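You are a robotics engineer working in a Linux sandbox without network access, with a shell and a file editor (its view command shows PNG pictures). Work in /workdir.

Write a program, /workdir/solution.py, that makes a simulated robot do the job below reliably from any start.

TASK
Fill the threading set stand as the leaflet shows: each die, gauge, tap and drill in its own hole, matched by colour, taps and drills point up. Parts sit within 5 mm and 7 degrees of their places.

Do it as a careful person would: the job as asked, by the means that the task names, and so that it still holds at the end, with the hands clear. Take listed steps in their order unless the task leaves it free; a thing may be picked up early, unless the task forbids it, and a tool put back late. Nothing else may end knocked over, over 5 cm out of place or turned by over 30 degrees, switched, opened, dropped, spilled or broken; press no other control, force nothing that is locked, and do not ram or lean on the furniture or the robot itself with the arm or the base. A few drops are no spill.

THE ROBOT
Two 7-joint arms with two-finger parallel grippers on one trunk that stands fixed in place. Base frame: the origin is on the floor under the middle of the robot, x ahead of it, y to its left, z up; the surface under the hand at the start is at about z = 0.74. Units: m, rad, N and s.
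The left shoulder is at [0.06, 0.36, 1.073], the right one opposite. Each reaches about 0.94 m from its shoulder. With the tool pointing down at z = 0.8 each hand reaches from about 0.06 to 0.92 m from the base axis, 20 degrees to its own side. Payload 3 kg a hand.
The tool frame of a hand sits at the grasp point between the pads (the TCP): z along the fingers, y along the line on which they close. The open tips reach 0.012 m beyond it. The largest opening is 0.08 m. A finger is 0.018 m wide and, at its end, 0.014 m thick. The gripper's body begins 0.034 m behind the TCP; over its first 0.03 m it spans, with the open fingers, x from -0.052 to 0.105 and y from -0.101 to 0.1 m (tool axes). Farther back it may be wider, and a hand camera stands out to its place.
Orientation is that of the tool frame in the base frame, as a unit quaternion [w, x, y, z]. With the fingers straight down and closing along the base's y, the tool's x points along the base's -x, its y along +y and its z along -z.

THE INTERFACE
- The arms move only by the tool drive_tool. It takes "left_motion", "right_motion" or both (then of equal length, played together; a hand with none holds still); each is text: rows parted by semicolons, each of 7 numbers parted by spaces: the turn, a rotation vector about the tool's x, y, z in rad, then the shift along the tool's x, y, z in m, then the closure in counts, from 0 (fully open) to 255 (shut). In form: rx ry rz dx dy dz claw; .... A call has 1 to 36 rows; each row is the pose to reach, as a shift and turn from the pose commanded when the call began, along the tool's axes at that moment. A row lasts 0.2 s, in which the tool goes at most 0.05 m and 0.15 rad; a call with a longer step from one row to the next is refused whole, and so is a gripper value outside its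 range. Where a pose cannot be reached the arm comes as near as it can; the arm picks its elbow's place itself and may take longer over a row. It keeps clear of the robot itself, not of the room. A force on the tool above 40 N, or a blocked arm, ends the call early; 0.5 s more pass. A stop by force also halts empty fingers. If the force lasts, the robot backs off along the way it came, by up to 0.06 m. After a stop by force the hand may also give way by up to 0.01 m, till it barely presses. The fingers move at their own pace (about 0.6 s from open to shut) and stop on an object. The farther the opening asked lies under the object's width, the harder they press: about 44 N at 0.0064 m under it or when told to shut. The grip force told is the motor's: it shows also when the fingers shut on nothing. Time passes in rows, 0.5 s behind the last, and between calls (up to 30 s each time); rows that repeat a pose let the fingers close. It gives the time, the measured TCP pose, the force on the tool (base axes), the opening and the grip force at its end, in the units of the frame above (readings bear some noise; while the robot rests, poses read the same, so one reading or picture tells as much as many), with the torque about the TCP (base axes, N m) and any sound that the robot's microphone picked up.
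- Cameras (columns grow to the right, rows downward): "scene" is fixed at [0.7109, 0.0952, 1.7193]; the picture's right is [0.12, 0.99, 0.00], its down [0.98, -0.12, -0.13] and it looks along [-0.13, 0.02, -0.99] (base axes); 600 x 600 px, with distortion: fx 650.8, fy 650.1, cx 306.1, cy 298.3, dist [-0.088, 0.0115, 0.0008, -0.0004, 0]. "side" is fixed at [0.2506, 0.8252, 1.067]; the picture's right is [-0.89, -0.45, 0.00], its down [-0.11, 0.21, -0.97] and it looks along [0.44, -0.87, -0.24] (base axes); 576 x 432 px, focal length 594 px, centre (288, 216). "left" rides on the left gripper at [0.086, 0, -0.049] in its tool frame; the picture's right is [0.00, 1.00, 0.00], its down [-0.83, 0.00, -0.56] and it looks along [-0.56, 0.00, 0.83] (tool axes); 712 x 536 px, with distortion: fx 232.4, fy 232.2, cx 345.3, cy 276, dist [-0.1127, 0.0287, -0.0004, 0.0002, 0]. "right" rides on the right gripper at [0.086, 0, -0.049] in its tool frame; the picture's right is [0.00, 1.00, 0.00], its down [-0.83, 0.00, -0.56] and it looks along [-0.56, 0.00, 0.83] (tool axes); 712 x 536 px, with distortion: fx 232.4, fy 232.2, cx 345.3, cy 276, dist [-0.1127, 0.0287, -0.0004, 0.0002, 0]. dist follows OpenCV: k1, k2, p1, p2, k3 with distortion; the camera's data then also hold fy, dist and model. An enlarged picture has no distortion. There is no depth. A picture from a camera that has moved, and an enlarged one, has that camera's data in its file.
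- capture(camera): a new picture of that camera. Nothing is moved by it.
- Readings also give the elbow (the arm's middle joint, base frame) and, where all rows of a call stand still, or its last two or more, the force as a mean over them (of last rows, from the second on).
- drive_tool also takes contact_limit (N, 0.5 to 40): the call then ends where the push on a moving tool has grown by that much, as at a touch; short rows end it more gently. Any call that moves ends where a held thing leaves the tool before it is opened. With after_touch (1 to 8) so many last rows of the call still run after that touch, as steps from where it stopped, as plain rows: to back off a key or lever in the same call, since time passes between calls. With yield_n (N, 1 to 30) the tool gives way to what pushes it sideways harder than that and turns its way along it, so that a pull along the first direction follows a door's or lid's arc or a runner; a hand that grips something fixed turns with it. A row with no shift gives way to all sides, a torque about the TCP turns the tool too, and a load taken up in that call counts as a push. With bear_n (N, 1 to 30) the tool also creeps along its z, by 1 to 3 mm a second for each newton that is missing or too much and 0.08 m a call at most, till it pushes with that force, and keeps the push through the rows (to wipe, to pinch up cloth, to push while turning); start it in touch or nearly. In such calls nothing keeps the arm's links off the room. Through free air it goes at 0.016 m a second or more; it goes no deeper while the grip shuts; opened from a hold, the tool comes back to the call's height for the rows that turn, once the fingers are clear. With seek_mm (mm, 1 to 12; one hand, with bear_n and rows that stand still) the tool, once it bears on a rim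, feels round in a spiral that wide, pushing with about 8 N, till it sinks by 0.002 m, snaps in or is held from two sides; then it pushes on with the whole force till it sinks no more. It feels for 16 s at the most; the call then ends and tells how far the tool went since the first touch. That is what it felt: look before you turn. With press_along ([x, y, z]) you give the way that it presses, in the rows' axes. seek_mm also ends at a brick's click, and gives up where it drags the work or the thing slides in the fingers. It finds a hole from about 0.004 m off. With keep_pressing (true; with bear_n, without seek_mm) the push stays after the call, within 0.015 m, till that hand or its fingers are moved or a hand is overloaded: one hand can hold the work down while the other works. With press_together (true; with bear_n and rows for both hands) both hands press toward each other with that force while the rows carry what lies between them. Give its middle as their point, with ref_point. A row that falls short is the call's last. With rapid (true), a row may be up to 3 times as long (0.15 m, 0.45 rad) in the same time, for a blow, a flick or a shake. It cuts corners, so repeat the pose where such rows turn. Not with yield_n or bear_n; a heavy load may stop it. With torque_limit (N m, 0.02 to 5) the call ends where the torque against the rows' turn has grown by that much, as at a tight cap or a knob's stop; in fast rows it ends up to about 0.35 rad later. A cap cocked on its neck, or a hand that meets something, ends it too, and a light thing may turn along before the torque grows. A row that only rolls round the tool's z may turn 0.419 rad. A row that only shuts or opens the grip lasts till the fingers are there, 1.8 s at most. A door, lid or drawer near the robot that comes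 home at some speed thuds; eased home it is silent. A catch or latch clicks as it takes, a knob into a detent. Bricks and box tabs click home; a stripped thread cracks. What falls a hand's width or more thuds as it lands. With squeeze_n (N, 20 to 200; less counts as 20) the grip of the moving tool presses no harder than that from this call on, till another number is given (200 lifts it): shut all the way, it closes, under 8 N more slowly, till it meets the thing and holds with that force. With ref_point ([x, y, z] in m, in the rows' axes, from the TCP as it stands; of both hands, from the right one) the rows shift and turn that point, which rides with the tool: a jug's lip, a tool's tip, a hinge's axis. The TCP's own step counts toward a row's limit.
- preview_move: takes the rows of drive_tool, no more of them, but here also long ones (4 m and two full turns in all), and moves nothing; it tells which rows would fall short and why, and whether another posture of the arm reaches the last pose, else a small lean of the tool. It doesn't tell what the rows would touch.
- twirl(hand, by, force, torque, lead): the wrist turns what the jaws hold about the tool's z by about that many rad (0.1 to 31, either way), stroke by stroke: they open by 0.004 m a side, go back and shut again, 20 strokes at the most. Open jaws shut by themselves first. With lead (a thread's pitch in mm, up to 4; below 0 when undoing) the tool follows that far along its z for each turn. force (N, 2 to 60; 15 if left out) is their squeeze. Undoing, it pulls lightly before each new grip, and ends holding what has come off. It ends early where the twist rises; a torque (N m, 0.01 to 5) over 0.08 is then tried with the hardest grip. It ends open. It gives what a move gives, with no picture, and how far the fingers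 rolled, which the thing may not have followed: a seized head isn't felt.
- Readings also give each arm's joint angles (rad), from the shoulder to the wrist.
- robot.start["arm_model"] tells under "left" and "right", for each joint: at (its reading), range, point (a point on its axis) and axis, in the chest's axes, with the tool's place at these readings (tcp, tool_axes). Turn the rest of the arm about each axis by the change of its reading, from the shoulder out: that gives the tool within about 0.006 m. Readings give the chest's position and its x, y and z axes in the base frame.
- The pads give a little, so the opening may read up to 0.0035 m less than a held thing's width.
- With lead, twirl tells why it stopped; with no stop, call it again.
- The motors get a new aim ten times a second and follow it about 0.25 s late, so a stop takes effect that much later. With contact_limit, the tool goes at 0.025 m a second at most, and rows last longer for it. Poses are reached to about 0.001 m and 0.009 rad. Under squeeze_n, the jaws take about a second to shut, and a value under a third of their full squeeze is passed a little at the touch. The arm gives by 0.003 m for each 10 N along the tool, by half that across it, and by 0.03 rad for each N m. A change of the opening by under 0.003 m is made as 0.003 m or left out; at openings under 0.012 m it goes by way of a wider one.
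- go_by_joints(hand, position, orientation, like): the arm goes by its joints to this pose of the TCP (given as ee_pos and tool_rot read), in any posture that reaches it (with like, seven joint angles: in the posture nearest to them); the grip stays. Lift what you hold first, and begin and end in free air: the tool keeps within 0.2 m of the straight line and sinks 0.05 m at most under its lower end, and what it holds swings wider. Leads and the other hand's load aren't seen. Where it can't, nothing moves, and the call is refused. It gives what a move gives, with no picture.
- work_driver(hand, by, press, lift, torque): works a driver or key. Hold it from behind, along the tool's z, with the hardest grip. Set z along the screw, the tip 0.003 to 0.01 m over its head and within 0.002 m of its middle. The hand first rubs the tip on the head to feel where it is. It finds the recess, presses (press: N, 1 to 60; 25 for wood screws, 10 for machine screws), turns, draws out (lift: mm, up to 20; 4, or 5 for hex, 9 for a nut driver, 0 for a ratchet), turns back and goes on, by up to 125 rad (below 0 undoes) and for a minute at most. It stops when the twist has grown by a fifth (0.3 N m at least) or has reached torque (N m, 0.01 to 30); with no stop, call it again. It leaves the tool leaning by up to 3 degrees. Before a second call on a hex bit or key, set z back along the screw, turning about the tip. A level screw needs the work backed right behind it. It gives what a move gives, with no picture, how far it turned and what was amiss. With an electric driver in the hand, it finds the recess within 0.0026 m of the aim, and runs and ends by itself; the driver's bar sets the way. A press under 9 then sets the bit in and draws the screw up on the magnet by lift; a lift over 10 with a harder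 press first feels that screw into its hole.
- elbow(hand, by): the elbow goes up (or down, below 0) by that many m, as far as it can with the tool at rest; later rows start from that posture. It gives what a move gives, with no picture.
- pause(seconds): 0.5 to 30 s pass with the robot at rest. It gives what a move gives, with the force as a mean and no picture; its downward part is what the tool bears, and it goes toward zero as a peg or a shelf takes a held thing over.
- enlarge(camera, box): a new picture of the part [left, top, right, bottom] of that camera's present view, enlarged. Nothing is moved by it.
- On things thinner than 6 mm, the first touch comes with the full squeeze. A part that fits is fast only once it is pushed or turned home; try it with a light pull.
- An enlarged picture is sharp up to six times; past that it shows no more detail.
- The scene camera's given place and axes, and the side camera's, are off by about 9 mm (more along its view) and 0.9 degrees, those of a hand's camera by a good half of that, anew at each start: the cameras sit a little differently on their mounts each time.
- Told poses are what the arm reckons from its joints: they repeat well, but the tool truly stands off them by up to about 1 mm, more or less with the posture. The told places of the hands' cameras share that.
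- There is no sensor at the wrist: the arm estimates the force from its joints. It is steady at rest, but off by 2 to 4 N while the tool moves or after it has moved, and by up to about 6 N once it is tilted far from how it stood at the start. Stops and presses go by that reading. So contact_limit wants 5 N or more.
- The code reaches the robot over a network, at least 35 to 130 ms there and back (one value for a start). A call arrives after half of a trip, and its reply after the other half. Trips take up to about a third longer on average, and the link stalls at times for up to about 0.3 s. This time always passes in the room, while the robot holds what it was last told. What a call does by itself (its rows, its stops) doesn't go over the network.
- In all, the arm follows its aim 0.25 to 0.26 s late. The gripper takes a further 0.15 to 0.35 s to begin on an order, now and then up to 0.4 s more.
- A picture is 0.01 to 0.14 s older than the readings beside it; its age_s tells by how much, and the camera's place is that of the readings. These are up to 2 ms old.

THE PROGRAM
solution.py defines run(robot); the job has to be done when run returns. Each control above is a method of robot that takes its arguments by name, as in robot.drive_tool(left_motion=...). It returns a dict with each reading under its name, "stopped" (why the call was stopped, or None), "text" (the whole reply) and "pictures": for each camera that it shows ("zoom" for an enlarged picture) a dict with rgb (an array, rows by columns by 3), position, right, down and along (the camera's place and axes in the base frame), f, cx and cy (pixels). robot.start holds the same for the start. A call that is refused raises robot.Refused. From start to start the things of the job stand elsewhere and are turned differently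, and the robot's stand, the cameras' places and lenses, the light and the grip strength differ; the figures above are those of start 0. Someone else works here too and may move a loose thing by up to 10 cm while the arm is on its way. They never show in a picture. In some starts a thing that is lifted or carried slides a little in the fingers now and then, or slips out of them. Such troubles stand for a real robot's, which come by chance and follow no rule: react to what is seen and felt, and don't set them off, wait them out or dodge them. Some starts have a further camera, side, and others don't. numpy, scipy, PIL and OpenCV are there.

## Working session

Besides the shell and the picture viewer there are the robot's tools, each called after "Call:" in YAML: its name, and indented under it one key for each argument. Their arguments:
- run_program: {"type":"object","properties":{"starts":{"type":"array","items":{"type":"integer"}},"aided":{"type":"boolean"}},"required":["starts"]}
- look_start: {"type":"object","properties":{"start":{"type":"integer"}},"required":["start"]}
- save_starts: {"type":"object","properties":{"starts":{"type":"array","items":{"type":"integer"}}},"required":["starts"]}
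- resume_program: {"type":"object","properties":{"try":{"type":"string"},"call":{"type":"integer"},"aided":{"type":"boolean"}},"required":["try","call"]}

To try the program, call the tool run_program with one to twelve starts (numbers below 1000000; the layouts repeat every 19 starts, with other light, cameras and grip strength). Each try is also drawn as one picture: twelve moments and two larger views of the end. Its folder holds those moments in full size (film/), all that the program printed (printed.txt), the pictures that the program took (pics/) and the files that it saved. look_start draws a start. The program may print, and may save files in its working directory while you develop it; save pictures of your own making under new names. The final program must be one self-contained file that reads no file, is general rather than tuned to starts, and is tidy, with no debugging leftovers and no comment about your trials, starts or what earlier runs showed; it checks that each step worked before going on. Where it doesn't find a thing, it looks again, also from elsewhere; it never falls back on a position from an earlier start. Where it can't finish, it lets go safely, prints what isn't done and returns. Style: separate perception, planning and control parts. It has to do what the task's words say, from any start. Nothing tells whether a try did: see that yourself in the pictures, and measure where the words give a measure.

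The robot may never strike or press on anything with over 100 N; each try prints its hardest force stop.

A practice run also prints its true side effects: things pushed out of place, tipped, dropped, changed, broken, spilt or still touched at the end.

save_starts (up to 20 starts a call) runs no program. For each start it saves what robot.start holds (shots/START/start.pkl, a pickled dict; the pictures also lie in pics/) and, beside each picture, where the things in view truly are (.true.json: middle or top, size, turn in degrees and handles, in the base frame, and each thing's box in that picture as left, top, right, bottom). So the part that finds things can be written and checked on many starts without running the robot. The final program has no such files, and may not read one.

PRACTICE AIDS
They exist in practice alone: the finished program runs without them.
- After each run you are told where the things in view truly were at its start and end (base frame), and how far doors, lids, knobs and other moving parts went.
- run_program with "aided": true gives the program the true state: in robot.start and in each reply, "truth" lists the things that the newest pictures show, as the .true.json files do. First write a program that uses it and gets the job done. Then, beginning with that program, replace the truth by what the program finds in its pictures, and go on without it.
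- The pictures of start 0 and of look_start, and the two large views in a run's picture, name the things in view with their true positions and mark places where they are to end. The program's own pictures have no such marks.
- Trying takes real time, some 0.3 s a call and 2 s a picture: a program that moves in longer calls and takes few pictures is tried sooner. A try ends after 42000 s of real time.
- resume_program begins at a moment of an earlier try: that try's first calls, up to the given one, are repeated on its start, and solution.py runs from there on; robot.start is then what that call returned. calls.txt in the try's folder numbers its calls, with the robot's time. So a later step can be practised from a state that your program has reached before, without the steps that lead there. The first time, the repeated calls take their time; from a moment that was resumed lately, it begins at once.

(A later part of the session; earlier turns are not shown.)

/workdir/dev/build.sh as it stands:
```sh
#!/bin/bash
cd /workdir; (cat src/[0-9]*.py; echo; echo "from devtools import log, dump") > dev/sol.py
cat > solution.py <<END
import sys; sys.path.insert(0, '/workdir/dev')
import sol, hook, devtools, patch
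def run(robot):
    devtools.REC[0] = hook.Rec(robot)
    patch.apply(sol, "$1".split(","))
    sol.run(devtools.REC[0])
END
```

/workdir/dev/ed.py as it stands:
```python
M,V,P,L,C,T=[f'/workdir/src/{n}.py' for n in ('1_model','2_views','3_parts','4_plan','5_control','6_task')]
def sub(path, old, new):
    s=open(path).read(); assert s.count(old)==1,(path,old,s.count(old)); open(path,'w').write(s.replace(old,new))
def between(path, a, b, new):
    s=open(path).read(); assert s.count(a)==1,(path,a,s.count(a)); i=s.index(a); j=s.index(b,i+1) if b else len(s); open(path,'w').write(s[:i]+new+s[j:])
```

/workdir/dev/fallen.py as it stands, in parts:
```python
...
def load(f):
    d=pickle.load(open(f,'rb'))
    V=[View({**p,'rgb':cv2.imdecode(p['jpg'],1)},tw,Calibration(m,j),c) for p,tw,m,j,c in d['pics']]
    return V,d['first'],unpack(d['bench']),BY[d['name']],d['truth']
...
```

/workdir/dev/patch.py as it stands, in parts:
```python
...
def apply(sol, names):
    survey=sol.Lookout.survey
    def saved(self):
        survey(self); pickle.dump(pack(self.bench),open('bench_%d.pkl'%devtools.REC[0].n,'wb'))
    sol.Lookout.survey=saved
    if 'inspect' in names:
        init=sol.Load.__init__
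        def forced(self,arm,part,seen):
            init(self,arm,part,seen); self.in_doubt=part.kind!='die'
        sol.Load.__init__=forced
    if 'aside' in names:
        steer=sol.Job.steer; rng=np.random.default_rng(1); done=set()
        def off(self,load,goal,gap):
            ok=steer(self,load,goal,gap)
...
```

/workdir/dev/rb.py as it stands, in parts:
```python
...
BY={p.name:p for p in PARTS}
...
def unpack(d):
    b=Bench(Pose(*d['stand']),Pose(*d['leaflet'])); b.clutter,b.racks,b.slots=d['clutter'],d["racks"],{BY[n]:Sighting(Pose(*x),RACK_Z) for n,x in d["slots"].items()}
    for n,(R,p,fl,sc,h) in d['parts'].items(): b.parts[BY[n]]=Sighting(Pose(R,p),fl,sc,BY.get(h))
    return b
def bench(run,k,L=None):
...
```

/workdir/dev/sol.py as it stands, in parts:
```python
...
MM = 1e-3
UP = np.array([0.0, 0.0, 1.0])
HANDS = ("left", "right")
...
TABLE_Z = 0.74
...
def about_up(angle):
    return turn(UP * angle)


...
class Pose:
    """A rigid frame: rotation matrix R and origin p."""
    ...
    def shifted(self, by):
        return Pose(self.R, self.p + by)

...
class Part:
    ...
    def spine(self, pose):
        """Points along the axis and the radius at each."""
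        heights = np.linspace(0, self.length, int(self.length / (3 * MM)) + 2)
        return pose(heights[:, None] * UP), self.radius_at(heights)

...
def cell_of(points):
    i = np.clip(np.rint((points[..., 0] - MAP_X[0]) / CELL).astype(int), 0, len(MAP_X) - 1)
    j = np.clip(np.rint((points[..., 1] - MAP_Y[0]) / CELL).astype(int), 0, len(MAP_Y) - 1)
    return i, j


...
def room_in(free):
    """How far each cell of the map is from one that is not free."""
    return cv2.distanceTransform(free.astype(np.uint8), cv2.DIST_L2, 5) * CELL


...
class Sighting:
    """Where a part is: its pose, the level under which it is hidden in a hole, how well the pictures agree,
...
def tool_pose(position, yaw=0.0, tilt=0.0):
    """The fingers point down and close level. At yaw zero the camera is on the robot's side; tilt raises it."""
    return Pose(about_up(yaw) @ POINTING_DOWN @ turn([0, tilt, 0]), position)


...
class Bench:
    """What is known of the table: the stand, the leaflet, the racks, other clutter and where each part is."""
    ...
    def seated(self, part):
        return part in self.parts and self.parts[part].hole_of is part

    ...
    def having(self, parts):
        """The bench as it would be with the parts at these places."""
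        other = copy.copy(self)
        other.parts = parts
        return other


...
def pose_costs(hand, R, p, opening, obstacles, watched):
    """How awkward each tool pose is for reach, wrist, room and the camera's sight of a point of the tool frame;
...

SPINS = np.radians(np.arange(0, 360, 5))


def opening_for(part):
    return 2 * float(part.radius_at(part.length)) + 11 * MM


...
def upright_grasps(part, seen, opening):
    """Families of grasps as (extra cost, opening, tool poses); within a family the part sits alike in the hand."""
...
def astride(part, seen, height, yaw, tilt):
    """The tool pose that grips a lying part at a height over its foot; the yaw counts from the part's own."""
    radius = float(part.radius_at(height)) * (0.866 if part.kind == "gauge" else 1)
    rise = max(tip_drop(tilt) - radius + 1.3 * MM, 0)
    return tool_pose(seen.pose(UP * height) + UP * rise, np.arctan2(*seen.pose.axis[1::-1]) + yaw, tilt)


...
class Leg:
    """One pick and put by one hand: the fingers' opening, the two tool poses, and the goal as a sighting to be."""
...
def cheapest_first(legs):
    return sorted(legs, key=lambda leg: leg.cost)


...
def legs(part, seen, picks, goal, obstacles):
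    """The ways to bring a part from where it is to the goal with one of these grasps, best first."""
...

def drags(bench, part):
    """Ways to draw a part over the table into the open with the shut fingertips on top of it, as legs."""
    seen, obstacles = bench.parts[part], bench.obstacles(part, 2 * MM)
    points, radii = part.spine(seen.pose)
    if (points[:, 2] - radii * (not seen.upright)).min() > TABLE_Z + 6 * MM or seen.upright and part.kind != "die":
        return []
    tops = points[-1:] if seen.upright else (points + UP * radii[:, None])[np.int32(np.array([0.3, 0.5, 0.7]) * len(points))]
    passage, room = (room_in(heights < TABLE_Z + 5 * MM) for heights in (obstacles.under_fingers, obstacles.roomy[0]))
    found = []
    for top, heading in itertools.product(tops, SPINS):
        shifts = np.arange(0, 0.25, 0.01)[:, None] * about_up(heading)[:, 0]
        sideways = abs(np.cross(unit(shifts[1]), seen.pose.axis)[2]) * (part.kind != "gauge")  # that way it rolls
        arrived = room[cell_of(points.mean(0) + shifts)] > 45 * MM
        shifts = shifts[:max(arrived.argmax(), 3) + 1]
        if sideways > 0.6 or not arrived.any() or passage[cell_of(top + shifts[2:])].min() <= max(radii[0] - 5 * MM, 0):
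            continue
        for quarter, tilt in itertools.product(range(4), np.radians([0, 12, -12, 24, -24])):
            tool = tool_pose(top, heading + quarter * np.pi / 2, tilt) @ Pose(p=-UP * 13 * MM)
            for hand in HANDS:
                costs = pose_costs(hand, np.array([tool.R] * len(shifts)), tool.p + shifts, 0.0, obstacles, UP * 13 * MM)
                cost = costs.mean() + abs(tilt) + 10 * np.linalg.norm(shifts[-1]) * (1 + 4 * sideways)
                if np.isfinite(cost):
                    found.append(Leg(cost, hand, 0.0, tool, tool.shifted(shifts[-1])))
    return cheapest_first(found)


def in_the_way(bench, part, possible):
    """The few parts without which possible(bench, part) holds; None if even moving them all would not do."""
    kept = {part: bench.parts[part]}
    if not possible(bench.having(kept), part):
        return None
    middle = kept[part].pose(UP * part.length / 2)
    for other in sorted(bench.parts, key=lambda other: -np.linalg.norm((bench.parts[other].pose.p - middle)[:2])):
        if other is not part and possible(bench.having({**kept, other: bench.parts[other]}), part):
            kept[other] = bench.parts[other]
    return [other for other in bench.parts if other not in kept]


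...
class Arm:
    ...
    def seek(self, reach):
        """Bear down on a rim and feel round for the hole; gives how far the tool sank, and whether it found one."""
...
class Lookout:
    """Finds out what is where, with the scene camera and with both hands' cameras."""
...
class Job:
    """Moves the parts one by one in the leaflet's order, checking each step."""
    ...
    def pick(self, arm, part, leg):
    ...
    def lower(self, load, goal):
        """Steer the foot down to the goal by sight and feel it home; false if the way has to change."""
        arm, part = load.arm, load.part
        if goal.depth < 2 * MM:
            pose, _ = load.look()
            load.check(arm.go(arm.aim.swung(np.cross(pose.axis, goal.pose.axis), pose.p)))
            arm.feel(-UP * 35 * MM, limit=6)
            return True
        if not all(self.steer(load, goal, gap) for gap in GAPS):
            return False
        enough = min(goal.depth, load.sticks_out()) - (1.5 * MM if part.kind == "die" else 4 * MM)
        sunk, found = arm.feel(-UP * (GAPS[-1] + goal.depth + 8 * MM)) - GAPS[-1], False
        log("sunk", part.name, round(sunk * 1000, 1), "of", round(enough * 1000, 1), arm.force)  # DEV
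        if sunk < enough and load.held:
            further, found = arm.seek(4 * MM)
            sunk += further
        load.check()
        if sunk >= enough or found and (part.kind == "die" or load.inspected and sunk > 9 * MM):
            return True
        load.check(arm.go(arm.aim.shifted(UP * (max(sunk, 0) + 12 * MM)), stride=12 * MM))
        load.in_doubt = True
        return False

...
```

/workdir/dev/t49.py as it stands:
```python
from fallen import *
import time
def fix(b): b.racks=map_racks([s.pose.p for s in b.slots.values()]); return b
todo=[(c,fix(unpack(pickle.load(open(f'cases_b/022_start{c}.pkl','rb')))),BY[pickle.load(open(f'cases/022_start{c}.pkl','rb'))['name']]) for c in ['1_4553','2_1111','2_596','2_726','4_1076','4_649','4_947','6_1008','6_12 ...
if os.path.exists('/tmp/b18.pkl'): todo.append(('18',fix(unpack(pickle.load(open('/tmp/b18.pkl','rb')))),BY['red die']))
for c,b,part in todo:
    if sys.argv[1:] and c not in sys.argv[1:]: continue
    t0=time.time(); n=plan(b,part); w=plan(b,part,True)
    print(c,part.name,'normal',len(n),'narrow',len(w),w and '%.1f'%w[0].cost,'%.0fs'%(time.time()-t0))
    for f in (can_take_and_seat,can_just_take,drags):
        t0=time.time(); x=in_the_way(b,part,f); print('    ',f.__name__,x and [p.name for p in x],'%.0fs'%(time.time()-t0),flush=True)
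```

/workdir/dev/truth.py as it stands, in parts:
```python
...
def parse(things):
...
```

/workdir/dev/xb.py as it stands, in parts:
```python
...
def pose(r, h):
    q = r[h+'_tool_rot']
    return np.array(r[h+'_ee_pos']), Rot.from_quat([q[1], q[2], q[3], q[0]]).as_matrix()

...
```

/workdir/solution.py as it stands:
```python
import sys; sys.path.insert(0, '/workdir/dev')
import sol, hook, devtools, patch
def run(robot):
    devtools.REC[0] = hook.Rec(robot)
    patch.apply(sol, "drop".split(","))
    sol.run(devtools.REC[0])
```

View /workdir/v/a.png

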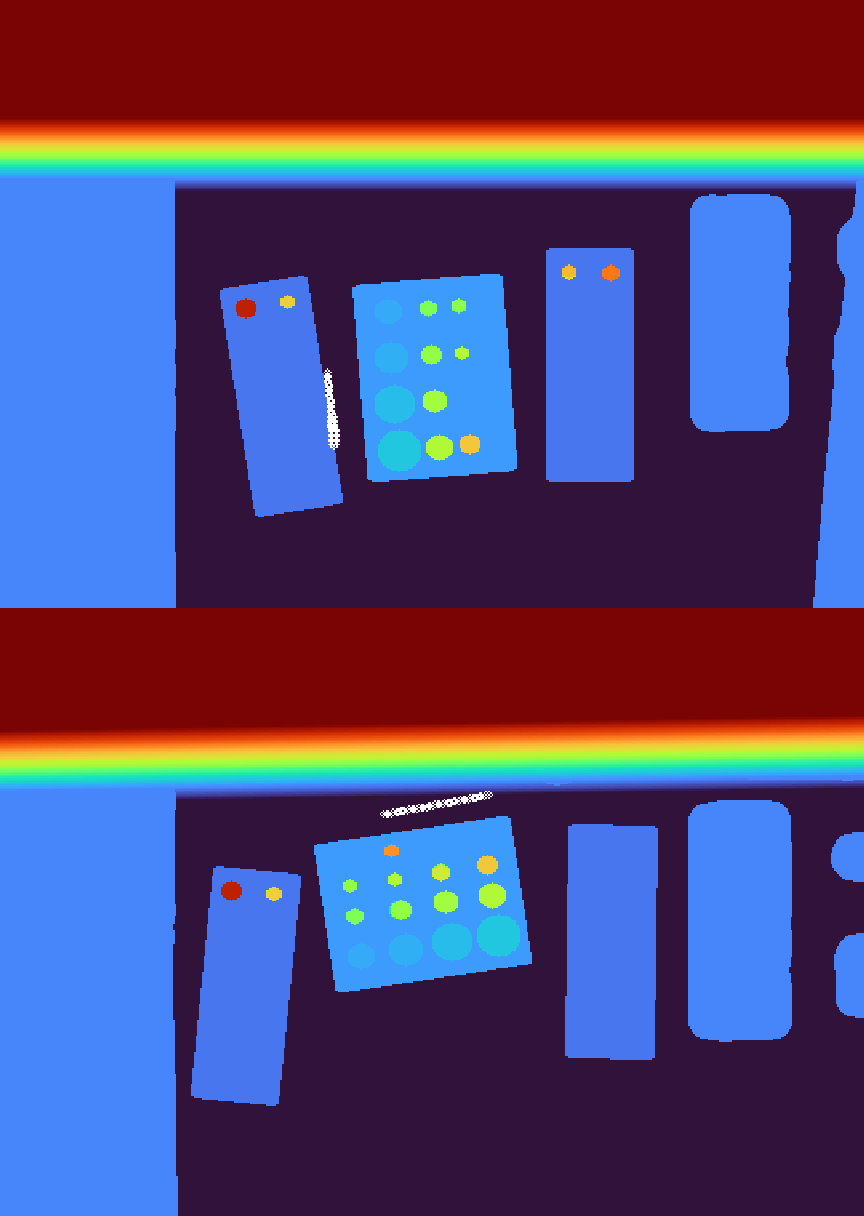

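```bash
cd /workdir/dev && python3 - <<'E'
from ed import *
between(L,'def drags(bench, part):','def in_the_way','''def better_places(part, seen, obstacles):
    """Straight shifts over the table that bring a part to where it can be taken, best first, with their costs."""
    if seen.upright:
        tools = next(upright_grasps(part, seen, opening_for(part)))[2][::9]
    else:
        tools = [astride(part, seen, share * part.length, yaw, 0.0) for share in (0.25, 0.5, 0.75) for yaw in (0, np.pi)]
    passage, middle = room_in(obstacles.under_fingers < TABLE_Z + 5 * MM), seen.pose(UP * part.length / 2)
    lengths, found = np.arange(0.02, 0.26, 0.01), []
    for way in (about_up(heading)[:, 0] for heading in SPINS):
        rolling = abs(np.cross(way, seen.pose.axis)[2]) * (part.kind != "gauge")
        free = np.cumprod(passage[cell_of(middle + np.outer(lengths, way))] > max(part.foot_radius - 5 * MM, 0)) > 0
        if rolling < 0.6 and free.sum() >= 3:
            shifts = np.outer(lengths[free], way)
            costs = np.min([pose_costs(hand, *slid(tool, shifts), opening_for(part), obstacles, np.zeros(3))
                            for tool in tools for hand in HANDS], 0)
            costs = np.maximum(costs[2:], costs[:-2]) + 10 * lengths[free][2:] * (1 + 4 * rolling)  # it may lag behind
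            found.append((costs.min(), shifts[2 + costs.argmin()]))
    return sorted((entry for entry in found if np.isfinite(entry[0])), key=lambda entry: entry[0])


def drags(bench, part):
    """Ways to draw a part over the table into the open with the shut fingertips on top of it, as legs."""
    seen, obstacles = bench.parts[part], bench.obstacles(part, 2 * MM)
    points, radii = part.spine(seen.pose)
    if (points[:, 2] - radii * (not seen.upright)).min() > TABLE_Z + 6 * MM or seen.upright and part.kind != "die":
        return []
    tops = points[-1:] if seen.upright else (points + UP * radii[:, None])[len(points) * np.array([3, 5, 7]) // 10]
    found = []
    for cost, shift in better_places(part, seen, obstacles)[:8]:
        heading = np.arctan2(*(shift if seen.upright else seen.pose.axis)[1::-1])
        shifts = np.linspace(0 * shift, shift, int(np.linalg.norm(shift) / (12 * MM)) + 2)
        for top, quarter, aside, tilt in itertools.product(tops, (0, 1, 2, 3), np.array([0, 4.5, -4.5]) * MM,
                                                           np.radians([0, 12, -12, 24, -24])):
            tool = tool_pose(top, heading + quarter * np.pi / 2, tilt) @ Pose(p=[aside, 0, -13 * MM])
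            for hand in HANDS:
                costs = pose_costs(hand, *slid(tool, shifts), 0.0, obstacles, UP * 13 * MM)
                if np.isfinite(costs).all():
                    found.append(Leg(cost + costs.mean() + 2 * abs(tilt) + 60 * abs(aside), hand, 0.0, tool,
                                     tool.shifted(shift)))
    return cheapest_first(found)


''')
sub(L,'''SPINS = np.radians(np.arange(0, 360, 5))
''','''def slid(pose, shifts):
    """The same for the pose under each shift."""
    return np.tile(pose.R, (len(shifts), 1, 1)), pose.p + shifts


SPINS = np.radians(np.arange(0, 360, 5))
''')
s=open('patch.py').read()
s=s.replace("    if 'inspect' in names:","""    for n in names:
        if n.startswith('from='):
            d=pickle.load(open('/workdir/runs/'+n[5:]+'.pkl','rb')); BY={p.name:p for p in sol.PARTS}; Pose,Sighting=sol.Pose,sol.Sighting
            b=sol.Bench(Pose(*d['stand']),Pose(*d['leaflet'])); b.clutter,b.racks,b.slots=d['clutter'],d["racks"],{BY[n]:Sighting(Pose(*x),sol.RACK_Z) for n,x in d["slots"].items()}
            for n,(R,p,fl,sc,h) in d['parts'].items(): b.parts[BY[n]]=Sighting(Pose(R,p),fl,sc,BY.get(h))
            linit=sol.Lookout.__init__
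            def seeded(self,*a):
                linit(self,*a); self.bench=b
            sol.Lookout.__init__=seeded
    if 'one' in names:
        move=sol.Job.move
        def once(self,part,ways):
            move(self,part,ways)
            if self.bench.seated(part): raise SystemExit
        sol.Job.move=once
    if 'inspect' in names:""")
open('patch.py','w').write(s)
E
cd .. && bash dev/build.sh && cd dev && cat > t50.py <<'E'
from rb import *
import time
for f,n in (('023_start4/bench_1083','red tap'),('023_start2/bench_1404','red drill')):
    b=unpack(pickle.load(open(f'../runs/{f}.pkl','rb'))); part=BY[n]
    for bb in (b,b.having({part:b.parts[part]})):
        t0=time.time(); print([(round(c,1),s.round(2)) for c,s in better_places(part,b.parts[part],bb.obstacles(part,2*MM))],time.time()-t0)
        t0=time.time(); d=drags(bb,part); print(len(d),time.time()-t0)
        for l in d[:3]: print(l.hand,l.cost,l.pick.p,l.pick.R.ravel(),l.put.p-l.pick.p)
E
python3 t50.py; python3 t49.py
```

```text
[(np.float64(2.0), array([-0.15, -0.03,  0.  ])), (np.float64(2.5), array([0.2 , 0.02, 0.  ])), (np.float64(2.6), array([-0.14, -0.04,  0.  ])), (np.float64(3.0), array([0.2, 0. , 0. ])), (np.float64(3.1), array([-0.14, -0.05,  0.  ])), (np.float64(3.4), array([ 0.19, -0.02,  0.  ])), (np.float64(3.6), array([-0.14, -0.06,  0.  ])), (np.float64(4.1), array([ 0.19, -0.03,  0.  ])), (np.float64(5.2), array([0.19, 0.03, 0.  ]))] 0.16729164123535156
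16 1.1201164722442627
right 5.336496492516732 [0.55 0.12 0.76] [ 0.1  -0.99  0.02 -0.97 -0.1  -0.21  0.21  0.   -0.98] [-0.14 -0.04  0.  ]
right 5.470746726443123 [0.55 0.12 0.76] [ 0.1  -0.99  0.02 -0.97 -0.1  -0.21  0.21  0.   -0.98] [-0.15 -0.03  0.  ]
left 5.506447432638874 [0.53 0.12 0.76] [-0.1   0.99 -0.02  0.97  0.1   0.21  0.21  0.   -0.98] [-0.14 -0.04  0.  ]
[(np.float64(2.0), array([-0.15, -0.03,  0.  ])), (np.float64(2.2), array([0.2 , 0.02, 0.  ])), (np.float64(2.6), array([-0.14, -0.04,  0.  ])), (np.float64(2.7), array([0.2 , 0.03, 0.  ])), (np.float64(2.9), array([0.2, 0. , 0. ])), (np.float64(3.1), array([-0.14, -0.05,  0.  ])), (np.float64(3.4), array([ 0.19, -0.02,  0.  ])), (np.float64(3.6), array([-0.14, -0.06,  0.  ])), (np.float64(4.1), array([ 0.19, -0.03,  0.  ]))] 0.14016437530517578
31 1.1141142845153809
left 5.220063533594853 [0.53 0.12 0.76] [-0.1   0.99 -0.02  0.97  0.1   0.21  0.21  0.   -0.98] [0.2 0.  0. ]
left 5.239103380747357 [0.55 0.12 0.76] [-0.1   0.99  0.    0.99  0.1   0.    0.    0.   -1.  ] [0.2  0.02 0.  ]
left 5.317069866432547 [0.53 0.12 0.76] [-0.1   0.99 -0.02  0.97  0.1   0.21  0.21  0.   -0.98] [-0.14 -0.04  0.  ]
[] 0.09549641609191895
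0 0.09353113174438477
[] 0.08839654922485352
0 0.08502960205078125
1_4553 yellow drill normal 0 narrow 22 11.2 1s
     can_take_and_seat ['blue drill', 'blue tap'] 3s
     can_just_take [] 2s
     drags None 0s
2_1111 red drill normal 0 narrow 0 [] 0s
     can_take_and_seat ['red gauge', 'blue drill'] 2s
     can_just_take ['blue drill'] 2s
     drags None 0s
2_596 yellow tap normal 0 narrow 23 12.2 2s
     can_take_and_seat ['blue gauge'] 3s
     can_just_take [] 2s
     drags None 0s
2_726 red tap normal 0 narrow 0 [] 0s
     can_take_and_seat None 0s
     can_just_take None 0s
     drags ['yellow gauge', 'yellow drill'] 13s
4_1076 red drill normal 0 narrow 24 8.5 1s
     can_take_and_seat ['green tap', 'blue tap'] 3s
     can_just_take [] 2s
     drags None 0s
4_649 blue gauge normal 0 narrow 0 [] 0s
     can_take_and_seat None 0s
     can_just_take None 0s
     drags ['green tap'] 16s
4_947 red tap normal 0 narrow 0 [] 0s
     can_take_and_seat None 0s
     can_just_take None 0s
     drags [] 19s
6_1008 blue tap normal 14 narrow 24 9.5 3s
     can_take_and_seat [] 3s
     can_just_take [] 2s
     drags None 0s
6_1260 blue drill normal 0 narrow 24 8.0 2s
     can_take_and_seat None 0s
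     can_just_take [] 2s
     drags [] 8s
18 red die normal 0 narrow 0 [] 0s
     can_take_and_seat None 0s
     can_just_take None 0s
     drags [] 7s
```

```bash
cd /workdir && bash dev/build.sh from=023_start4/bench_1083,one && sed -n 1003,1008p runs/023_start4/calls.txt | cut -c1-120
```

```text
1003 925.5 s drive_tool
1004 927.0 s drive_tool
1005 928.2 s drive_tool
1006 932.1 s drive_tool
1007 933.6 s go_by_joints
1008 933.7 s capture
```

Call:
resume_program:
  try: "023_start4"
  call: 1005
  aided: true

```text
start 4: the program ran to its end; ended at 1145 s after 222 calls; force stops 1, the hardest at 69 N; side effects: none; picture: runs/024_start4/film.png
truly, at the start (base frame, m): threading set stand middle [0.587, -0.005, 0.758], turned -175.0 degrees; yellow-banded round die middle [0.487, -0.198, 0.77], turned -90.0 degrees; thread plug gauge middle [0.567, 0.163, 0.779], turned -82.0 degrees; yellow-banded thread tap middle [0.661, -0.224, 0.78], turned -90.0 degrees; yellow-banded drill bit middle [0.682, 0.18, 0.798], turned -82.0 degrees; blue-banded round die middle [0.506, 0.18, 0.771], turned -82.0 degrees; thread plug gauge middle [0.603, -0.224, 0.781], turned -90.0 degrees; blue-banded thread tap middle [0.617, 0.223, 0.784], turned -82.0 degrees; blue-banded drill bit middle [0.719, -0.173, 0.802], turned -90.0 degrees; red-banded round die middle [0.449, 0.172, 0.773], turned -82.0 degrees; thread plug gauge middle [0.603, -0.172, 0.783], turned -90.0 degrees; red-banded thread tap middle [0.624, 0.172, 0.788], turned -82.0 degrees; red-banded drill bit middle [0.719, -0.225, 0.81], turned -90.0 degrees; green-banded round die middle [0.545, -0.198, 0.775], turned -90.0 degrees; thread plug gauge middle [0.743, 0.196, 0.779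], turned 135.0 degrees; green-banded thread tap middle [0.661, -0.172, 0.795], turned -90.0 degrees
truly, at the end (base frame, m): threading set stand middle [0.587, -0.005, 0.758], turned -175.0 degrees; yellow-banded round die middle [0.669, 0.054, 0.776], turned 9.0 degrees; thread plug gauge middle [0.674, 0.004, 0.789], turned -13.0 degrees; yellow-banded thread tap middle [0.66, -0.224, 0.78], turned -99.0 degrees; yellow-banded drill bit middle [0.682, 0.18, 0.798], turned -82.0 degrees; blue-banded round die middle [0.612, 0.049, 0.776], turned -136.0 degrees; thread plug gauge middle [0.616, -0.001, 0.791], turned -119.0 degrees; blue-banded thread tap middle [0.619, -0.038, 0.794], turned -150.0 degrees; blue-banded drill bit middle [0.719, -0.173, 0.802], turned -90.0 degrees; red-banded round die middle [0.553, 0.045, 0.778], turned -32.0 degrees; thread plug gauge middle [0.558, -0.005, 0.793], turned 165.0 degrees; red-banded thread tap middle [0.609, 0.123, 0.784], turned -110.0 degrees; red-banded drill bit middle [0.719, -0.225, 0.81], turned -90.0 degrees; green-banded round die middle [0.496, 0.039, 0.78], turned -175.0 degrees; thread plug gauge middle [0.5, -0.01, 0.795], turned 35.0 degrees; green-banded thread tap middle [0.504, -0.048, 0.805], turned -38.0 degrees
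```

```bash
cd /workdir && cat runs/024_start4/dev.txt | cut -c1-200; ls runs/024_start4; grep -n "69\|stopped" runs/024_start4/replies.txt | grep -i "stopped" | cut -c1-400 | head
```

```text
[79 556s] mount left 4 [ 4.39 -3.34 -5.73 -0.85  3.22  1.98] [ 0.08 -0.33  0.78 -0.52 -0.32  0.6  -0.1 ] 0.2 [586.98  -5.57 776.6 ] -3.0583
[79 556s] mount right 4 [ 2.53  1.84 -3.68 -0.03  6.01  2.69] [ 0.96 -0.84 -1.22  0.69  0.93  0.4  -0.09] 0.2 [586.98  -5.57 776.6 ] -3.0583
[79 566s] found 0.85* 0.90* 0.91* 0.90* 0.98* 0.74* 0.91* 0.81* 0.78 0.69* 0.65 0.84 0.83 0.75 0.80 0.84
[79 566s]   at yellow tap [ 659.76 -224.56  743.5 ] [ 0. -0.  1.] 0.766
[79 566s]   at red tap [607.73 123.02 742.93] [-0.  0.  1.] 0.766
[79 566s]   at green tap [ 600.59 -109.93  747.37] [-1. -0.  0.] 0.0
[79 569s] room green tap can_take_and_seat None
[79 569s] room green tap can_just_take None
[79 590s] room green tap drags []
[80 601s] leg green tap right 4.1 tilt -12 NARROW 
[83 605s] DRAG [ 527.74 -117.14  767.35] [-119.54  -10.46    0.  ] [ 0.12  0.02 -2.97]
[84 608s] dragged [ 3.09  0.95 -1.11] [3.3 0.8 4.6]
[163 662s] mount left 4 [ 4.45 -3.2  -5.56 -0.92  3.17  2.46] [ 0.07 -0.09  0.65 -0.27 -0.05 -0.31 -0.17] 0.29 [587.23  -5.68 776.6 ] -3.0587
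[163 662s] mount right 4 [ 2.3   1.68 -3.47 -0.    6.26  3.01] [ 0.27 -0.5  -0.77  0.14  0.95  0.16 -0.11] 0.29 [587.23  -5.68 776.6 ] -3.0587
[163 671s] found 0.85* 0.91* 0.92* 0.89* 0.98* 0.73* 0.95* 0.82* 0.77 0.69* 0.66 0.89 0.84 0.76 0.81 0.83
[163 671s]   at green tap [ 481.28 -112.48  747.63] [-1.   -0.03 -0.01] 0.0
[164 675s] leg green tap right 6.2 tilt 0  VIA [0. 1. 0.]
[168 679s] hover 0.89 [ 0.04 -0.11 -0.13 -0.01  0.2   7.82]
[173 683s] grasp 0.0114 0.84 [  0.54   0.52  -0.24   3.71 -15.27  -0.  ]
[179 689s] high (0.87 0.87 0.1) [ 0.24 -0.    0.07 -0.46 -5.21 -0.  ]
[189 697s] placed 0.9 [ 7.37 -1.44 -0.17  3.14 -0.  ]
[190 697s] leg green tap right 1.7 tilt 45  
[193 700s] hover 0.93 [-0.46  1.02 -0.12 -2.62  0.03 -3.41]
[198 703s] grasp 0.0148 0.92 [ 0.3   1.47 -0.35 11.23 -2.5   0.  ]
[204 711s] high (0.76 0.75 0.4) [ 0.35 -0.38 -0.05 -4.04 -3.03 -0.  ]
[208 715s]   off [ -3.93   0.32 -13.59] lean [1.8  8.44] (0.75 0.75 0.4) 14 -0.6 [ 0.39 -0.03 -3.46]
[212 718s]   off [-0.1   0.72 -6.96] lean [1.69 7.25] (0.73 0.72 0.4) 14 -0.6 [ 0.39 -0.05 -3.41]
[216 722s]   off [-0.19  0.25 -3.12] lean [2.26 8.57] (0.72 0.72 0.4) 14 -0.7 [ 0.39 -0.03 -3.41]
[218 726s] sunk green tap 21.1 of 18.0 [ 0.7 -1.1  0.7]
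[222 731s] placed 0.69 [ 0.44 -0.27 -0.04 -9.6  -6.16]
bench_163.pkl
bench_79.pkl
calls.txt
dev.txt
dump.pkl
film
film.png
log.pkl
pics
printed.txt
replies.txt
solution.py
185:185 drive_tool {'right_motion': 9, 'contact_limit': 6} "1112.3 [0.3499, -0.1021, 0.754] [-0.2, 0.0, -0.5] 0.0114 stopped in row 5 (right hand): the force on the tool changed by as much as was asked; the commanded pose now lies on the row's line, as far along as the tool got" 
218:218 drive_tool {'right_motion': 8, 'contact_limit': 7.0} "1141.7 [0.5019, -0.0562, 0.8403] [0.7, -1.1, 0.7] 0.0148 stopped in row 8 (right hand): the force on the tool changed by as much as was asked; the commanded pose now lies on the row's line, as far along as the tool got" 
```

View /workdir/runs/024_start4/film.png

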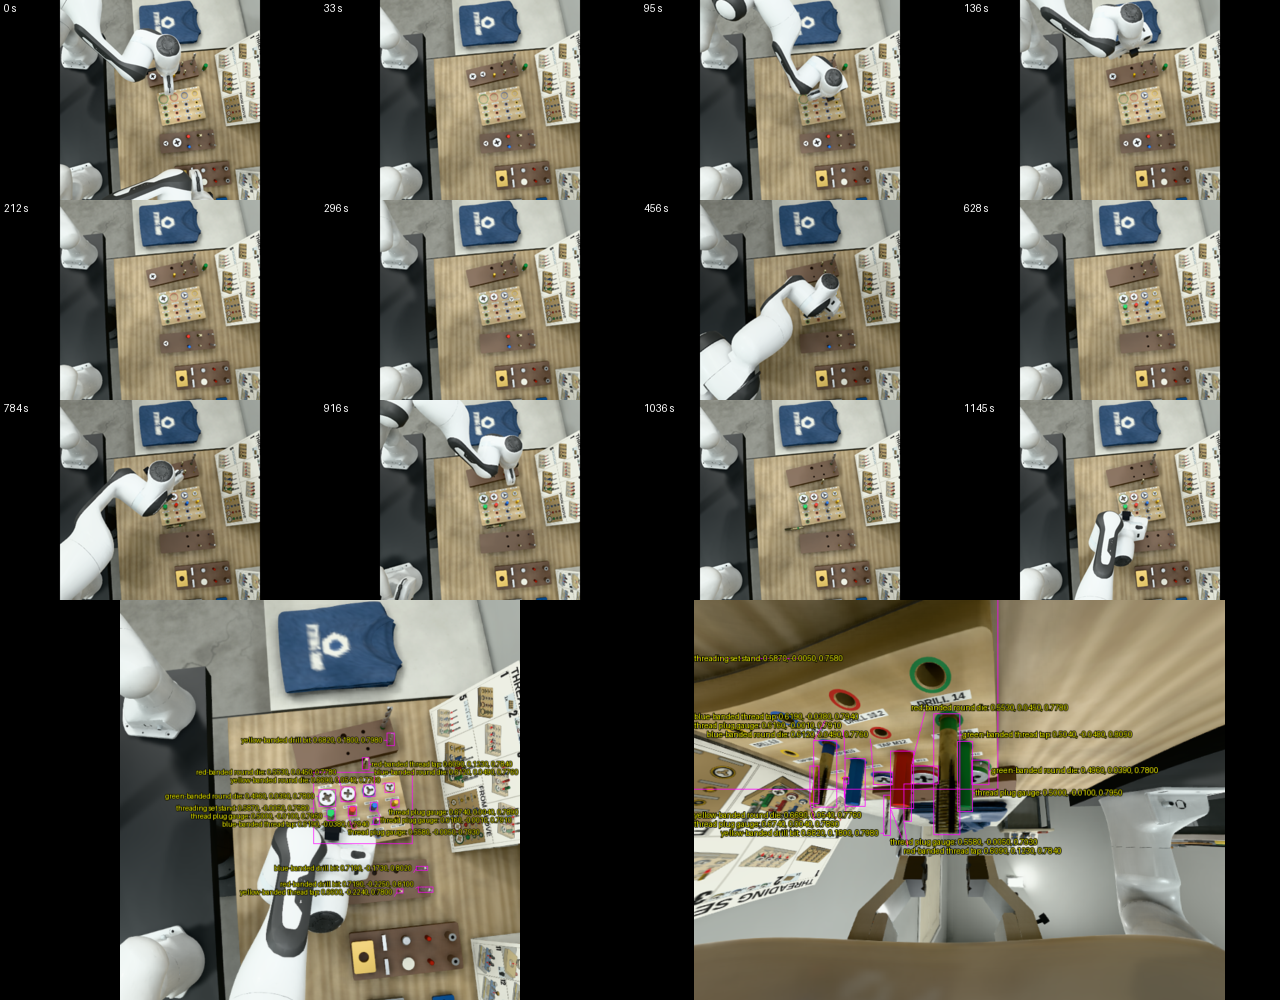

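```bash
cd /workdir/dev && python3 - <<'E'
from ed import *
sub(T,'arm.seek(4 * MM)','arm.seek(3 * MM if part.kind == "die" else 4 * MM)')
E
cat > final.py <<'E'
"""Writes the stripped, self-contained program to the given path."""
import glob,sys,ast,builtins
lines=[l for f in sorted(glob.glob('/workdir/src/[0-9]*.py')) for l in open(f).read().split('\n')[:-1] if not l.rstrip().endswith('# DEV')]
s='\n'.join(lines)+'\n'; tree=ast.parse(s); open(sys.argv[1],'w').write(s)
for i,l in enumerate(lines):
    if len(l)>120: print('long',i+1,len(l),l.strip()[:60])
names={n.id for n in ast.walk(tree) if isinstance(n,ast.Name) and isinstance(n.ctx,ast.Load)}|{n.attr for n in ast.walk(tree) if isinstance(n,ast.Attribute) and isinstance(n.ctx,ast.Load)}
defs={n.name for n in ast.walk(tree) if isinstance(n,(ast.FunctionDef,ast.ClassDef))}|{n.id for n in ast.walk(tree) if isinstance(n,ast.Name) and isinstance(n.ctx,ast.Store)}|{n.attr for n in ast.walk(tree) if isinstance(n,ast.Attribute) and isinstance(n.ctx,ast.Store)}
print('unused',sorted(d for d in defs-names if not d.startswith('__')))
args={a.arg for n in ast.walk(tree) if isinstance(n,ast.arguments) for a in n.args+n.kwonlyargs+[x for x in (n.vararg,n.kwarg) if x]}
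imps={(a.asname or a.name) for n in ast.walk(tree) if isinstance(n,(ast.Import,ast.ImportFrom)) for a in n.names}|{n.name for n in ast.walk(tree) if isinstance(n,ast.ExceptHandler)}
print('undefined',sorted({n.id for n in ast.walk(tree) if isinstance(n,ast.Name)}-defs-args-imps-set(dir(builtins))), 'lines',len(lines))
E
python3 final.py /tmp/final.py; cd ..; bash dev/build.sh; df -h /workdir | tail -1; du -sh runs
```

```text
long 760 122 if_straight, if_leaning = (best_shift(views, part, seen.pose
long 800 125 depth = (matrix[2, 0] * np.arange(size[0]) + matrix[2, 2])[N
long 1039 122 body += [grid([x], across_camera, [z]) for x, z in ((87, -45
long 1139 124 clear = np.all(z > np.where(fingers, obstacles.under_fingers
long 1364 121 tools = [astride(part, seen, share * part.length, yaw, 0.0) 
long 1440 128 R, p = stacked([begin] + [pose for a, b in zip(corners, corn
long 1791 122 self.scene.calibration = Calibration(Pose().step_to(view.tol
long 1884 122 gripped = refine([view], part, Sighting(prior, seen.floor), 
unused ['_', 'on_level', 'run']
undefined [] lines 2263
/dev/vda        252G   16G   66G  20% /
14G	runs
```

Call:
run_program:
  starts: [102,103,104,105,107]

```text
start 102: the program ran to its end; ended at 593 s after 705 calls; force stops 0; side effects: none; picture: runs/025_start102/film.png
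truly, at the start (base frame, m): threading set stand middle [0.585, 0.001, 0.758], turned -167.0 degrees; yellow-banded round die middle [0.455, -0.187, 0.77], turned -98.0 degrees; thread plug gauge middle [0.649, 0.207, 0.779], turned -88.0 degrees; yellow-banded thread tap middle [0.623, -0.238, 0.78], turned -98.0 degrees; yellow-banded drill bit middle [0.765, 0.211, 0.798], turned -88.0 degrees; blue-banded round die middle [0.59, 0.232, 0.771], turned -88.0 degrees; thread plug gauge middle [0.566, -0.229, 0.781], turned -98.0 degrees; blue-banded thread tap middle [0.705, 0.261, 0.784], turned -88.0 degrees; blue-banded drill bit middle [0.688, -0.195, 0.802], turned -98.0 degrees; red-banded round die middle [0.532, 0.23, 0.773], turned -88.0 degrees; thread plug gauge middle [0.573, -0.178, 0.783], turned -98.0 degrees; red-banded thread tap middle [0.707, 0.209, 0.788], turned -88.0 degrees; red-banded drill bit middle [0.681, -0.246, 0.81], turned -98.0 degrees; green-banded round die middle [0.512, -0.195, 0.775], turned -98.0 degrees; thread plug gauge middle [0.647, 0.259, 0.785], turned -88.0 degrees; green-banded thread tap middle [0.631, -0.186, 0.795], turned -98.0 degrees
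truly, at the end (base frame, m): threading set stand middle [0.585, 0.001, 0.758], turned -167.0 degrees; yellow-banded round die middle [0.657, 0.072, 0.776], turned -98.0 degrees; thread plug gauge middle [0.669, 0.023, 0.789], turned -135.0 degrees; yellow-banded thread tap middle [0.677, -0.014, 0.79], turned -28.0 degrees; yellow-banded drill bit middle [0.686, -0.05, 0.808], turned -135.0 degrees; blue-banded round die middle [0.601, 0.059, 0.776], turned -149.0 degrees; thread plug gauge middle [0.612, 0.01, 0.791], turned -41.0 degrees; blue-banded thread tap middle [0.621, -0.027, 0.794], turned -137.0 degrees; blue-banded drill bit middle [0.629, -0.063, 0.812], turned -101.0 degrees; red-banded round die middle [0.544, 0.045, 0.778], turned 16.0 degrees; thread plug gauge middle [0.556, -0.004, 0.793], turned 170.0 degrees; red-banded thread tap middle [0.565, -0.041, 0.798], turned 170.0 degrees; red-banded drill bit middle [0.573, -0.077, 0.82], turned -76.0 degrees; green-banded round die middle [0.488, 0.032, 0.78], turned -174.0 degrees; thread plug gauge middle [0.5, -0.016, 0.795], turned -145.0 degrees; green-banded thread tap middle [0.508, -0.054, 0.805], turned 14.0 degrees
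All parts are in their holes.

start 103: the program ran to its end; ended at 594 s after 683 calls; force stops 0; side effects: none; picture: runs/025_start103/film.png
truly, at the start (base frame, m): threading set stand middle [0.545, 0.155, 0.758], turned -5.0 degrees; yellow-banded round die middle [0.551, -0.036, 0.77], turned -89.0 degrees; thread plug gauge middle [0.667, 0.296, 0.779], turned -90.0 degrees; yellow-banded thread tap middle [0.725, -0.058, 0.78], turned -89.0 degrees; yellow-banded drill bit middle [0.783, 0.296, 0.798], turned -90.0 degrees; blue-banded round die middle [0.609, 0.322, 0.771], turned -90.0 degrees; thread plug gauge middle [0.667, -0.059, 0.781], turned -89.0 degrees; blue-banded thread tap middle [0.725, 0.348, 0.784], turned -90.0 degrees; blue-banded drill bit middle [0.782, -0.004, 0.802], turned -89.0 degrees; red-banded round die middle [0.551, 0.322, 0.773], turned -90.0 degrees; thread plug gauge middle [0.666, -0.007, 0.783], turned -89.0 degrees; red-banded thread tap middle [0.725, 0.296, 0.788], turned -90.0 degrees; red-banded drill bit middle [0.783, -0.056, 0.81], turned -89.0 degrees; green-banded round die middle [0.609, -0.034, 0.775], turned -89.0 degrees; thread plug gauge middle [0.676, 0.385, 0.779], turned -19.0 degrees; green-banded thread tap middle [0.724, -0.006, 0.795], turned -89.0 degrees
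truly, at the end (base frame, m): threading set stand middle [0.545, 0.155, 0.758], turned -5.0 degrees; yellow-banded round die middle [0.454, 0.111, 0.776], turned -118.0 degrees; thread plug gauge middle [0.458, 0.161, 0.789], turned -128.0 degrees; yellow-banded thread tap middle [0.462, 0.198, 0.79], turned -33.0 degrees; yellow-banded drill bit middle [0.465, 0.236, 0.808], turned -105.0 degrees; blue-banded round die middle [0.512, 0.106, 0.776], turned -125.0 degrees; thread plug gauge middle [0.516, 0.155, 0.791], turned 24.0 degrees; blue-banded thread tap middle [0.52, 0.193, 0.794], turned -141.0 degrees; blue-banded drill bit middle [0.523, 0.23, 0.812], turned -47.0 degrees; red-banded round die middle [0.57, 0.1, 0.778], turned -75.0 degrees; thread plug gauge middle [0.574, 0.15, 0.793], turned -5.0 degrees; red-banded thread tap middle [0.577, 0.188, 0.798], turned -151.0 degrees; red-banded drill bit middle [0.581, 0.224, 0.82], turned -80.0 degrees; green-banded round die middle [0.627, 0.095, 0.78], turned 31.0 degrees; thread plug gauge middle [0.631, 0.144, 0.795], turned 16.0 degrees; green-banded thread tap middle [0.635, 0.182, 0.805], turned -144.0 degrees
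All parts are in their holes.

start 104: the program ran to its end; ended at 645 s after 731 calls; force stops 0; side effects: none; picture: runs/025_start104/film.png
truly, at the start (base frame, m): threading set stand middle [0.665, -0.045, 0.758], turned 7.0 degrees; yellow-banded round die middle [0.574, -0.286, 0.77], turned -81.0 degrees; thread plug gauge middle [0.696, 0.119, 0.779], turned -84.0 degrees; yellow-banded thread tap middle [0.75, -0.286, 0.78], turned -81.0 degrees; yellow-banded drill bit middle [0.812, 0.131, 0.798], turned -84.0 degrees; blue-banded round die middle [0.636, 0.139, 0.771], turned -84.0 degrees; thread plug gauge middle [0.693, -0.295, 0.781], turned -81.0 degrees; blue-banded thread tap middle [0.749, 0.177, 0.784], turned -84.0 degrees; blue-banded drill bit middle [0.8, -0.226, 0.802], turned -81.0 degrees; red-banded round die middle [0.578, 0.134, 0.773], turned -84.0 degrees; thread plug gauge middle [0.685, -0.244, 0.783], turned -81.0 degrees; red-banded thread tap middle [0.754, 0.125, 0.788], turned -84.0 degrees; red-banded drill bit middle [0.807, -0.278, 0.81], turned -81.0 degrees; green-banded round die middle [0.631, -0.278, 0.775], turned -81.0 degrees; thread plug gauge middle [0.767, 0.241, 0.779], turned 76.0 degrees; green-banded thread tap middle [0.742, -0.235, 0.795], turned -81.0 degrees
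truly, at the end (base frame, m): threading set stand middle [0.665, -0.045, 0.758], turned 7.0 degrees; yellow-banded round die middle [0.585, -0.107, 0.776], turned -96.0 degrees; thread plug gauge middle [0.579, -0.058, 0.789], turned -147.0 degrees; yellow-banded thread tap middle [0.574, -0.02, 0.79], turned -66.0 degrees; yellow-banded drill bit middle [0.569, 0.017, 0.808], turned -38.0 degrees; blue-banded round die middle [0.642, -0.1, 0.776], turned -145.0 degrees; thread plug gauge middle [0.637, -0.051, 0.791], turned -105.0 degrees; blue-banded thread tap middle [0.631, -0.013, 0.794], turned -119.0 degrees; blue-banded drill bit middle [0.627, 0.024, 0.812], turned -69.0 degrees; red-banded round die middle [0.7, -0.093, 0.778], turned -159.0 degrees; thread plug gauge middle [0.694, -0.043, 0.793], turned 155.0 degrees; red-banded thread tap middle [0.689, -0.005, 0.798], turned 15.0 degrees; red-banded drill bit middle [0.684, 0.032, 0.82], turned -56.0 degrees; green-banded round die middle [0.758, -0.085, 0.78], turned -12.0 degrees; thread plug gauge middle [0.751, -0.035, 0.795], turned 146.0 degrees; green-banded thread tap middle [0.746, 0.003, 0.805], turned 23.0 degrees
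All parts are in their holes.

start 105: the program ran to its end; ended at 680 s after 793 calls; force stops 0; side effects: none; picture: runs/025_start105/film.png
truly, at the start (base frame, m): threading set stand middle [0.736, 0.089, 0.758], turned -9.0 degrees; yellow-banded round die middle [0.559, -0.138, 0.77], turned -104.0 degrees; thread plug gauge middle [0.767, 0.246, 0.779], turned -90.0 degrees; yellow-banded thread tap middle [0.721, -0.207, 0.78], turned -104.0 degrees; yellow-banded drill bit middle [0.883, 0.246, 0.798], turned -90.0 degrees; blue-banded round die middle [0.709, 0.272, 0.771], turned -90.0 degrees; thread plug gauge middle [0.665, -0.192, 0.781], turned -104.0 degrees; blue-banded thread tap middle [0.825, 0.298, 0.784], turned -90.0 degrees; blue-banded drill bit middle [0.791, -0.171, 0.802], turned -104.0 degrees; red-banded round die middle [0.651, 0.272, 0.773], turned -90.0 degrees; thread plug gauge middle [0.678, -0.142, 0.783], turned -104.0 degrees; red-banded thread tap middle [0.825, 0.246, 0.788], turned -90.0 degrees; red-banded drill bit middle [0.778, -0.221, 0.81], turned -104.0 degrees; green-banded round die middle [0.616, -0.153, 0.775], turned -104.0 degrees; thread plug gauge middle [0.764, 0.349, 0.779], turned 76.0 degrees; green-banded thread tap middle [0.734, -0.156, 0.795], turned -104.0 degrees
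truly, at the end (base frame, m): threading set stand middle [0.736, 0.089, 0.758], turned -9.0 degrees; yellow-banded round die middle [0.642, 0.05, 0.776], turned -64.0 degrees; thread plug gauge middle [0.65, 0.1, 0.789], turned -130.0 degrees; yellow-banded thread tap middle [0.655, 0.137, 0.79], turned -69.0 degrees; yellow-banded drill bit middle [0.661, 0.174, 0.808], turned 0.0 degrees; blue-banded round die middle [0.7, 0.042, 0.776], turned -32.0 degrees; thread plug gauge middle [0.707, 0.09, 0.791], turned -74.0 degrees; blue-banded thread tap middle [0.713, 0.129, 0.794], turned -103.0 degrees; blue-banded drill bit middle [0.719, 0.165, 0.812], turned 0.0 degrees; red-banded round die middle [0.756, 0.033, 0.778], turned -66.0 degrees; thread plug gauge middle [0.764, 0.083, 0.793], turned -111.0 degrees; red-banded thread tap middle [0.77, 0.12, 0.798], turned -145.0 degrees; red-banded drill bit middle [0.775, 0.156, 0.82], turned -123.0 degrees; green-banded round die middle [0.814, 0.024, 0.78], turned -130.0 degrees; thread plug gauge middle [0.822, 0.073, 0.795], turned -60.0 degrees; green-banded thread tap middle [0.827, 0.111, 0.805], turned -132.0 degrees
blue die: it is not where it was seen
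All parts are in their holes.

start 107: the program ran to its end; ended at 621 s after 726 calls; force stops 0; side effects: none; picture: runs/025_start107/film.png
truly, at the start (base frame, m): threading set stand middle [0.645, -0.003, 0.758], turned 175.0 degrees; yellow-banded round die middle [0.585, -0.185, 0.77], turned -102.0 degrees; thread plug gauge middle [0.717, 0.146, 0.779], turned -90.0 degrees; yellow-banded thread tap middle [0.75, -0.246, 0.78], turned -102.0 degrees; yellow-banded drill bit middle [0.833, 0.146, 0.798], turned -90.0 degrees; blue-banded round die middle [0.659, 0.172, 0.771], turned -90.0 degrees; thread plug gauge middle [0.693, -0.234, 0.781], turned -102.0 degrees; blue-banded thread tap middle [0.775, 0.198, 0.784], turned -90.0 degrees; blue-banded drill bit middle [0.817, -0.206, 0.802], turned -102.0 degrees; red-banded round die middle [0.601, 0.172, 0.773], turned -90.0 degrees; thread plug gauge middle [0.704, -0.183, 0.783], turned -102.0 degrees; red-banded thread tap middle [0.775, 0.146, 0.788], turned -90.0 degrees; red-banded drill bit middle [0.807, -0.257, 0.81], turned -102.0 degrees; green-banded round die middle [0.642, -0.197, 0.775], turned -102.0 degrees; thread plug gauge middle [0.755, 0.238, 0.779], turned 178.0 degrees; green-banded thread tap middle [0.761, -0.195, 0.795], turned -102.0 degrees
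truly, at the end (base frame, m): threading set stand middle [0.645, -0.003, 0.758], turned 175.0 degrees; yellow-banded round die middle [0.736, 0.04, 0.776], turned -112.0 degrees; thread plug gauge middle [0.732, -0.01, 0.789], turned -80.0 degrees; yellow-banded thread tap middle [0.728, -0.047, 0.79], turned -45.0 degrees; yellow-banded drill bit middle [0.724, -0.084, 0.808], turned -109.0 degrees; blue-banded round die middle [0.679, 0.046, 0.776], turned -115.0 degrees; thread plug gauge middle [0.673, -0.003, 0.791], turned -45.0 degrees; blue-banded thread tap middle [0.67, -0.041, 0.794], turned -154.0 degrees; blue-banded drill bit middle [0.666, -0.079, 0.812], turned -80.0 degrees; red-banded round die middle [0.621, 0.052, 0.778], turned -55.0 degrees; thread plug gauge middle [0.615, 0.002, 0.793], turned 150.0 degrees; red-banded thread tap middle [0.612, -0.037, 0.798], turned -158.0 degrees; red-banded drill bit middle [0.608, -0.073, 0.82], turned -75.0 degrees; green-banded round die middle [0.562, 0.057, 0.78], turned 8.0 degrees; thread plug gauge middle [0.558, 0.007, 0.795], turned 160.0 degrees; green-banded thread tap middle [0.554, -0.03, 0.805], turned -10.0 degrees
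All parts are in their holes.
```

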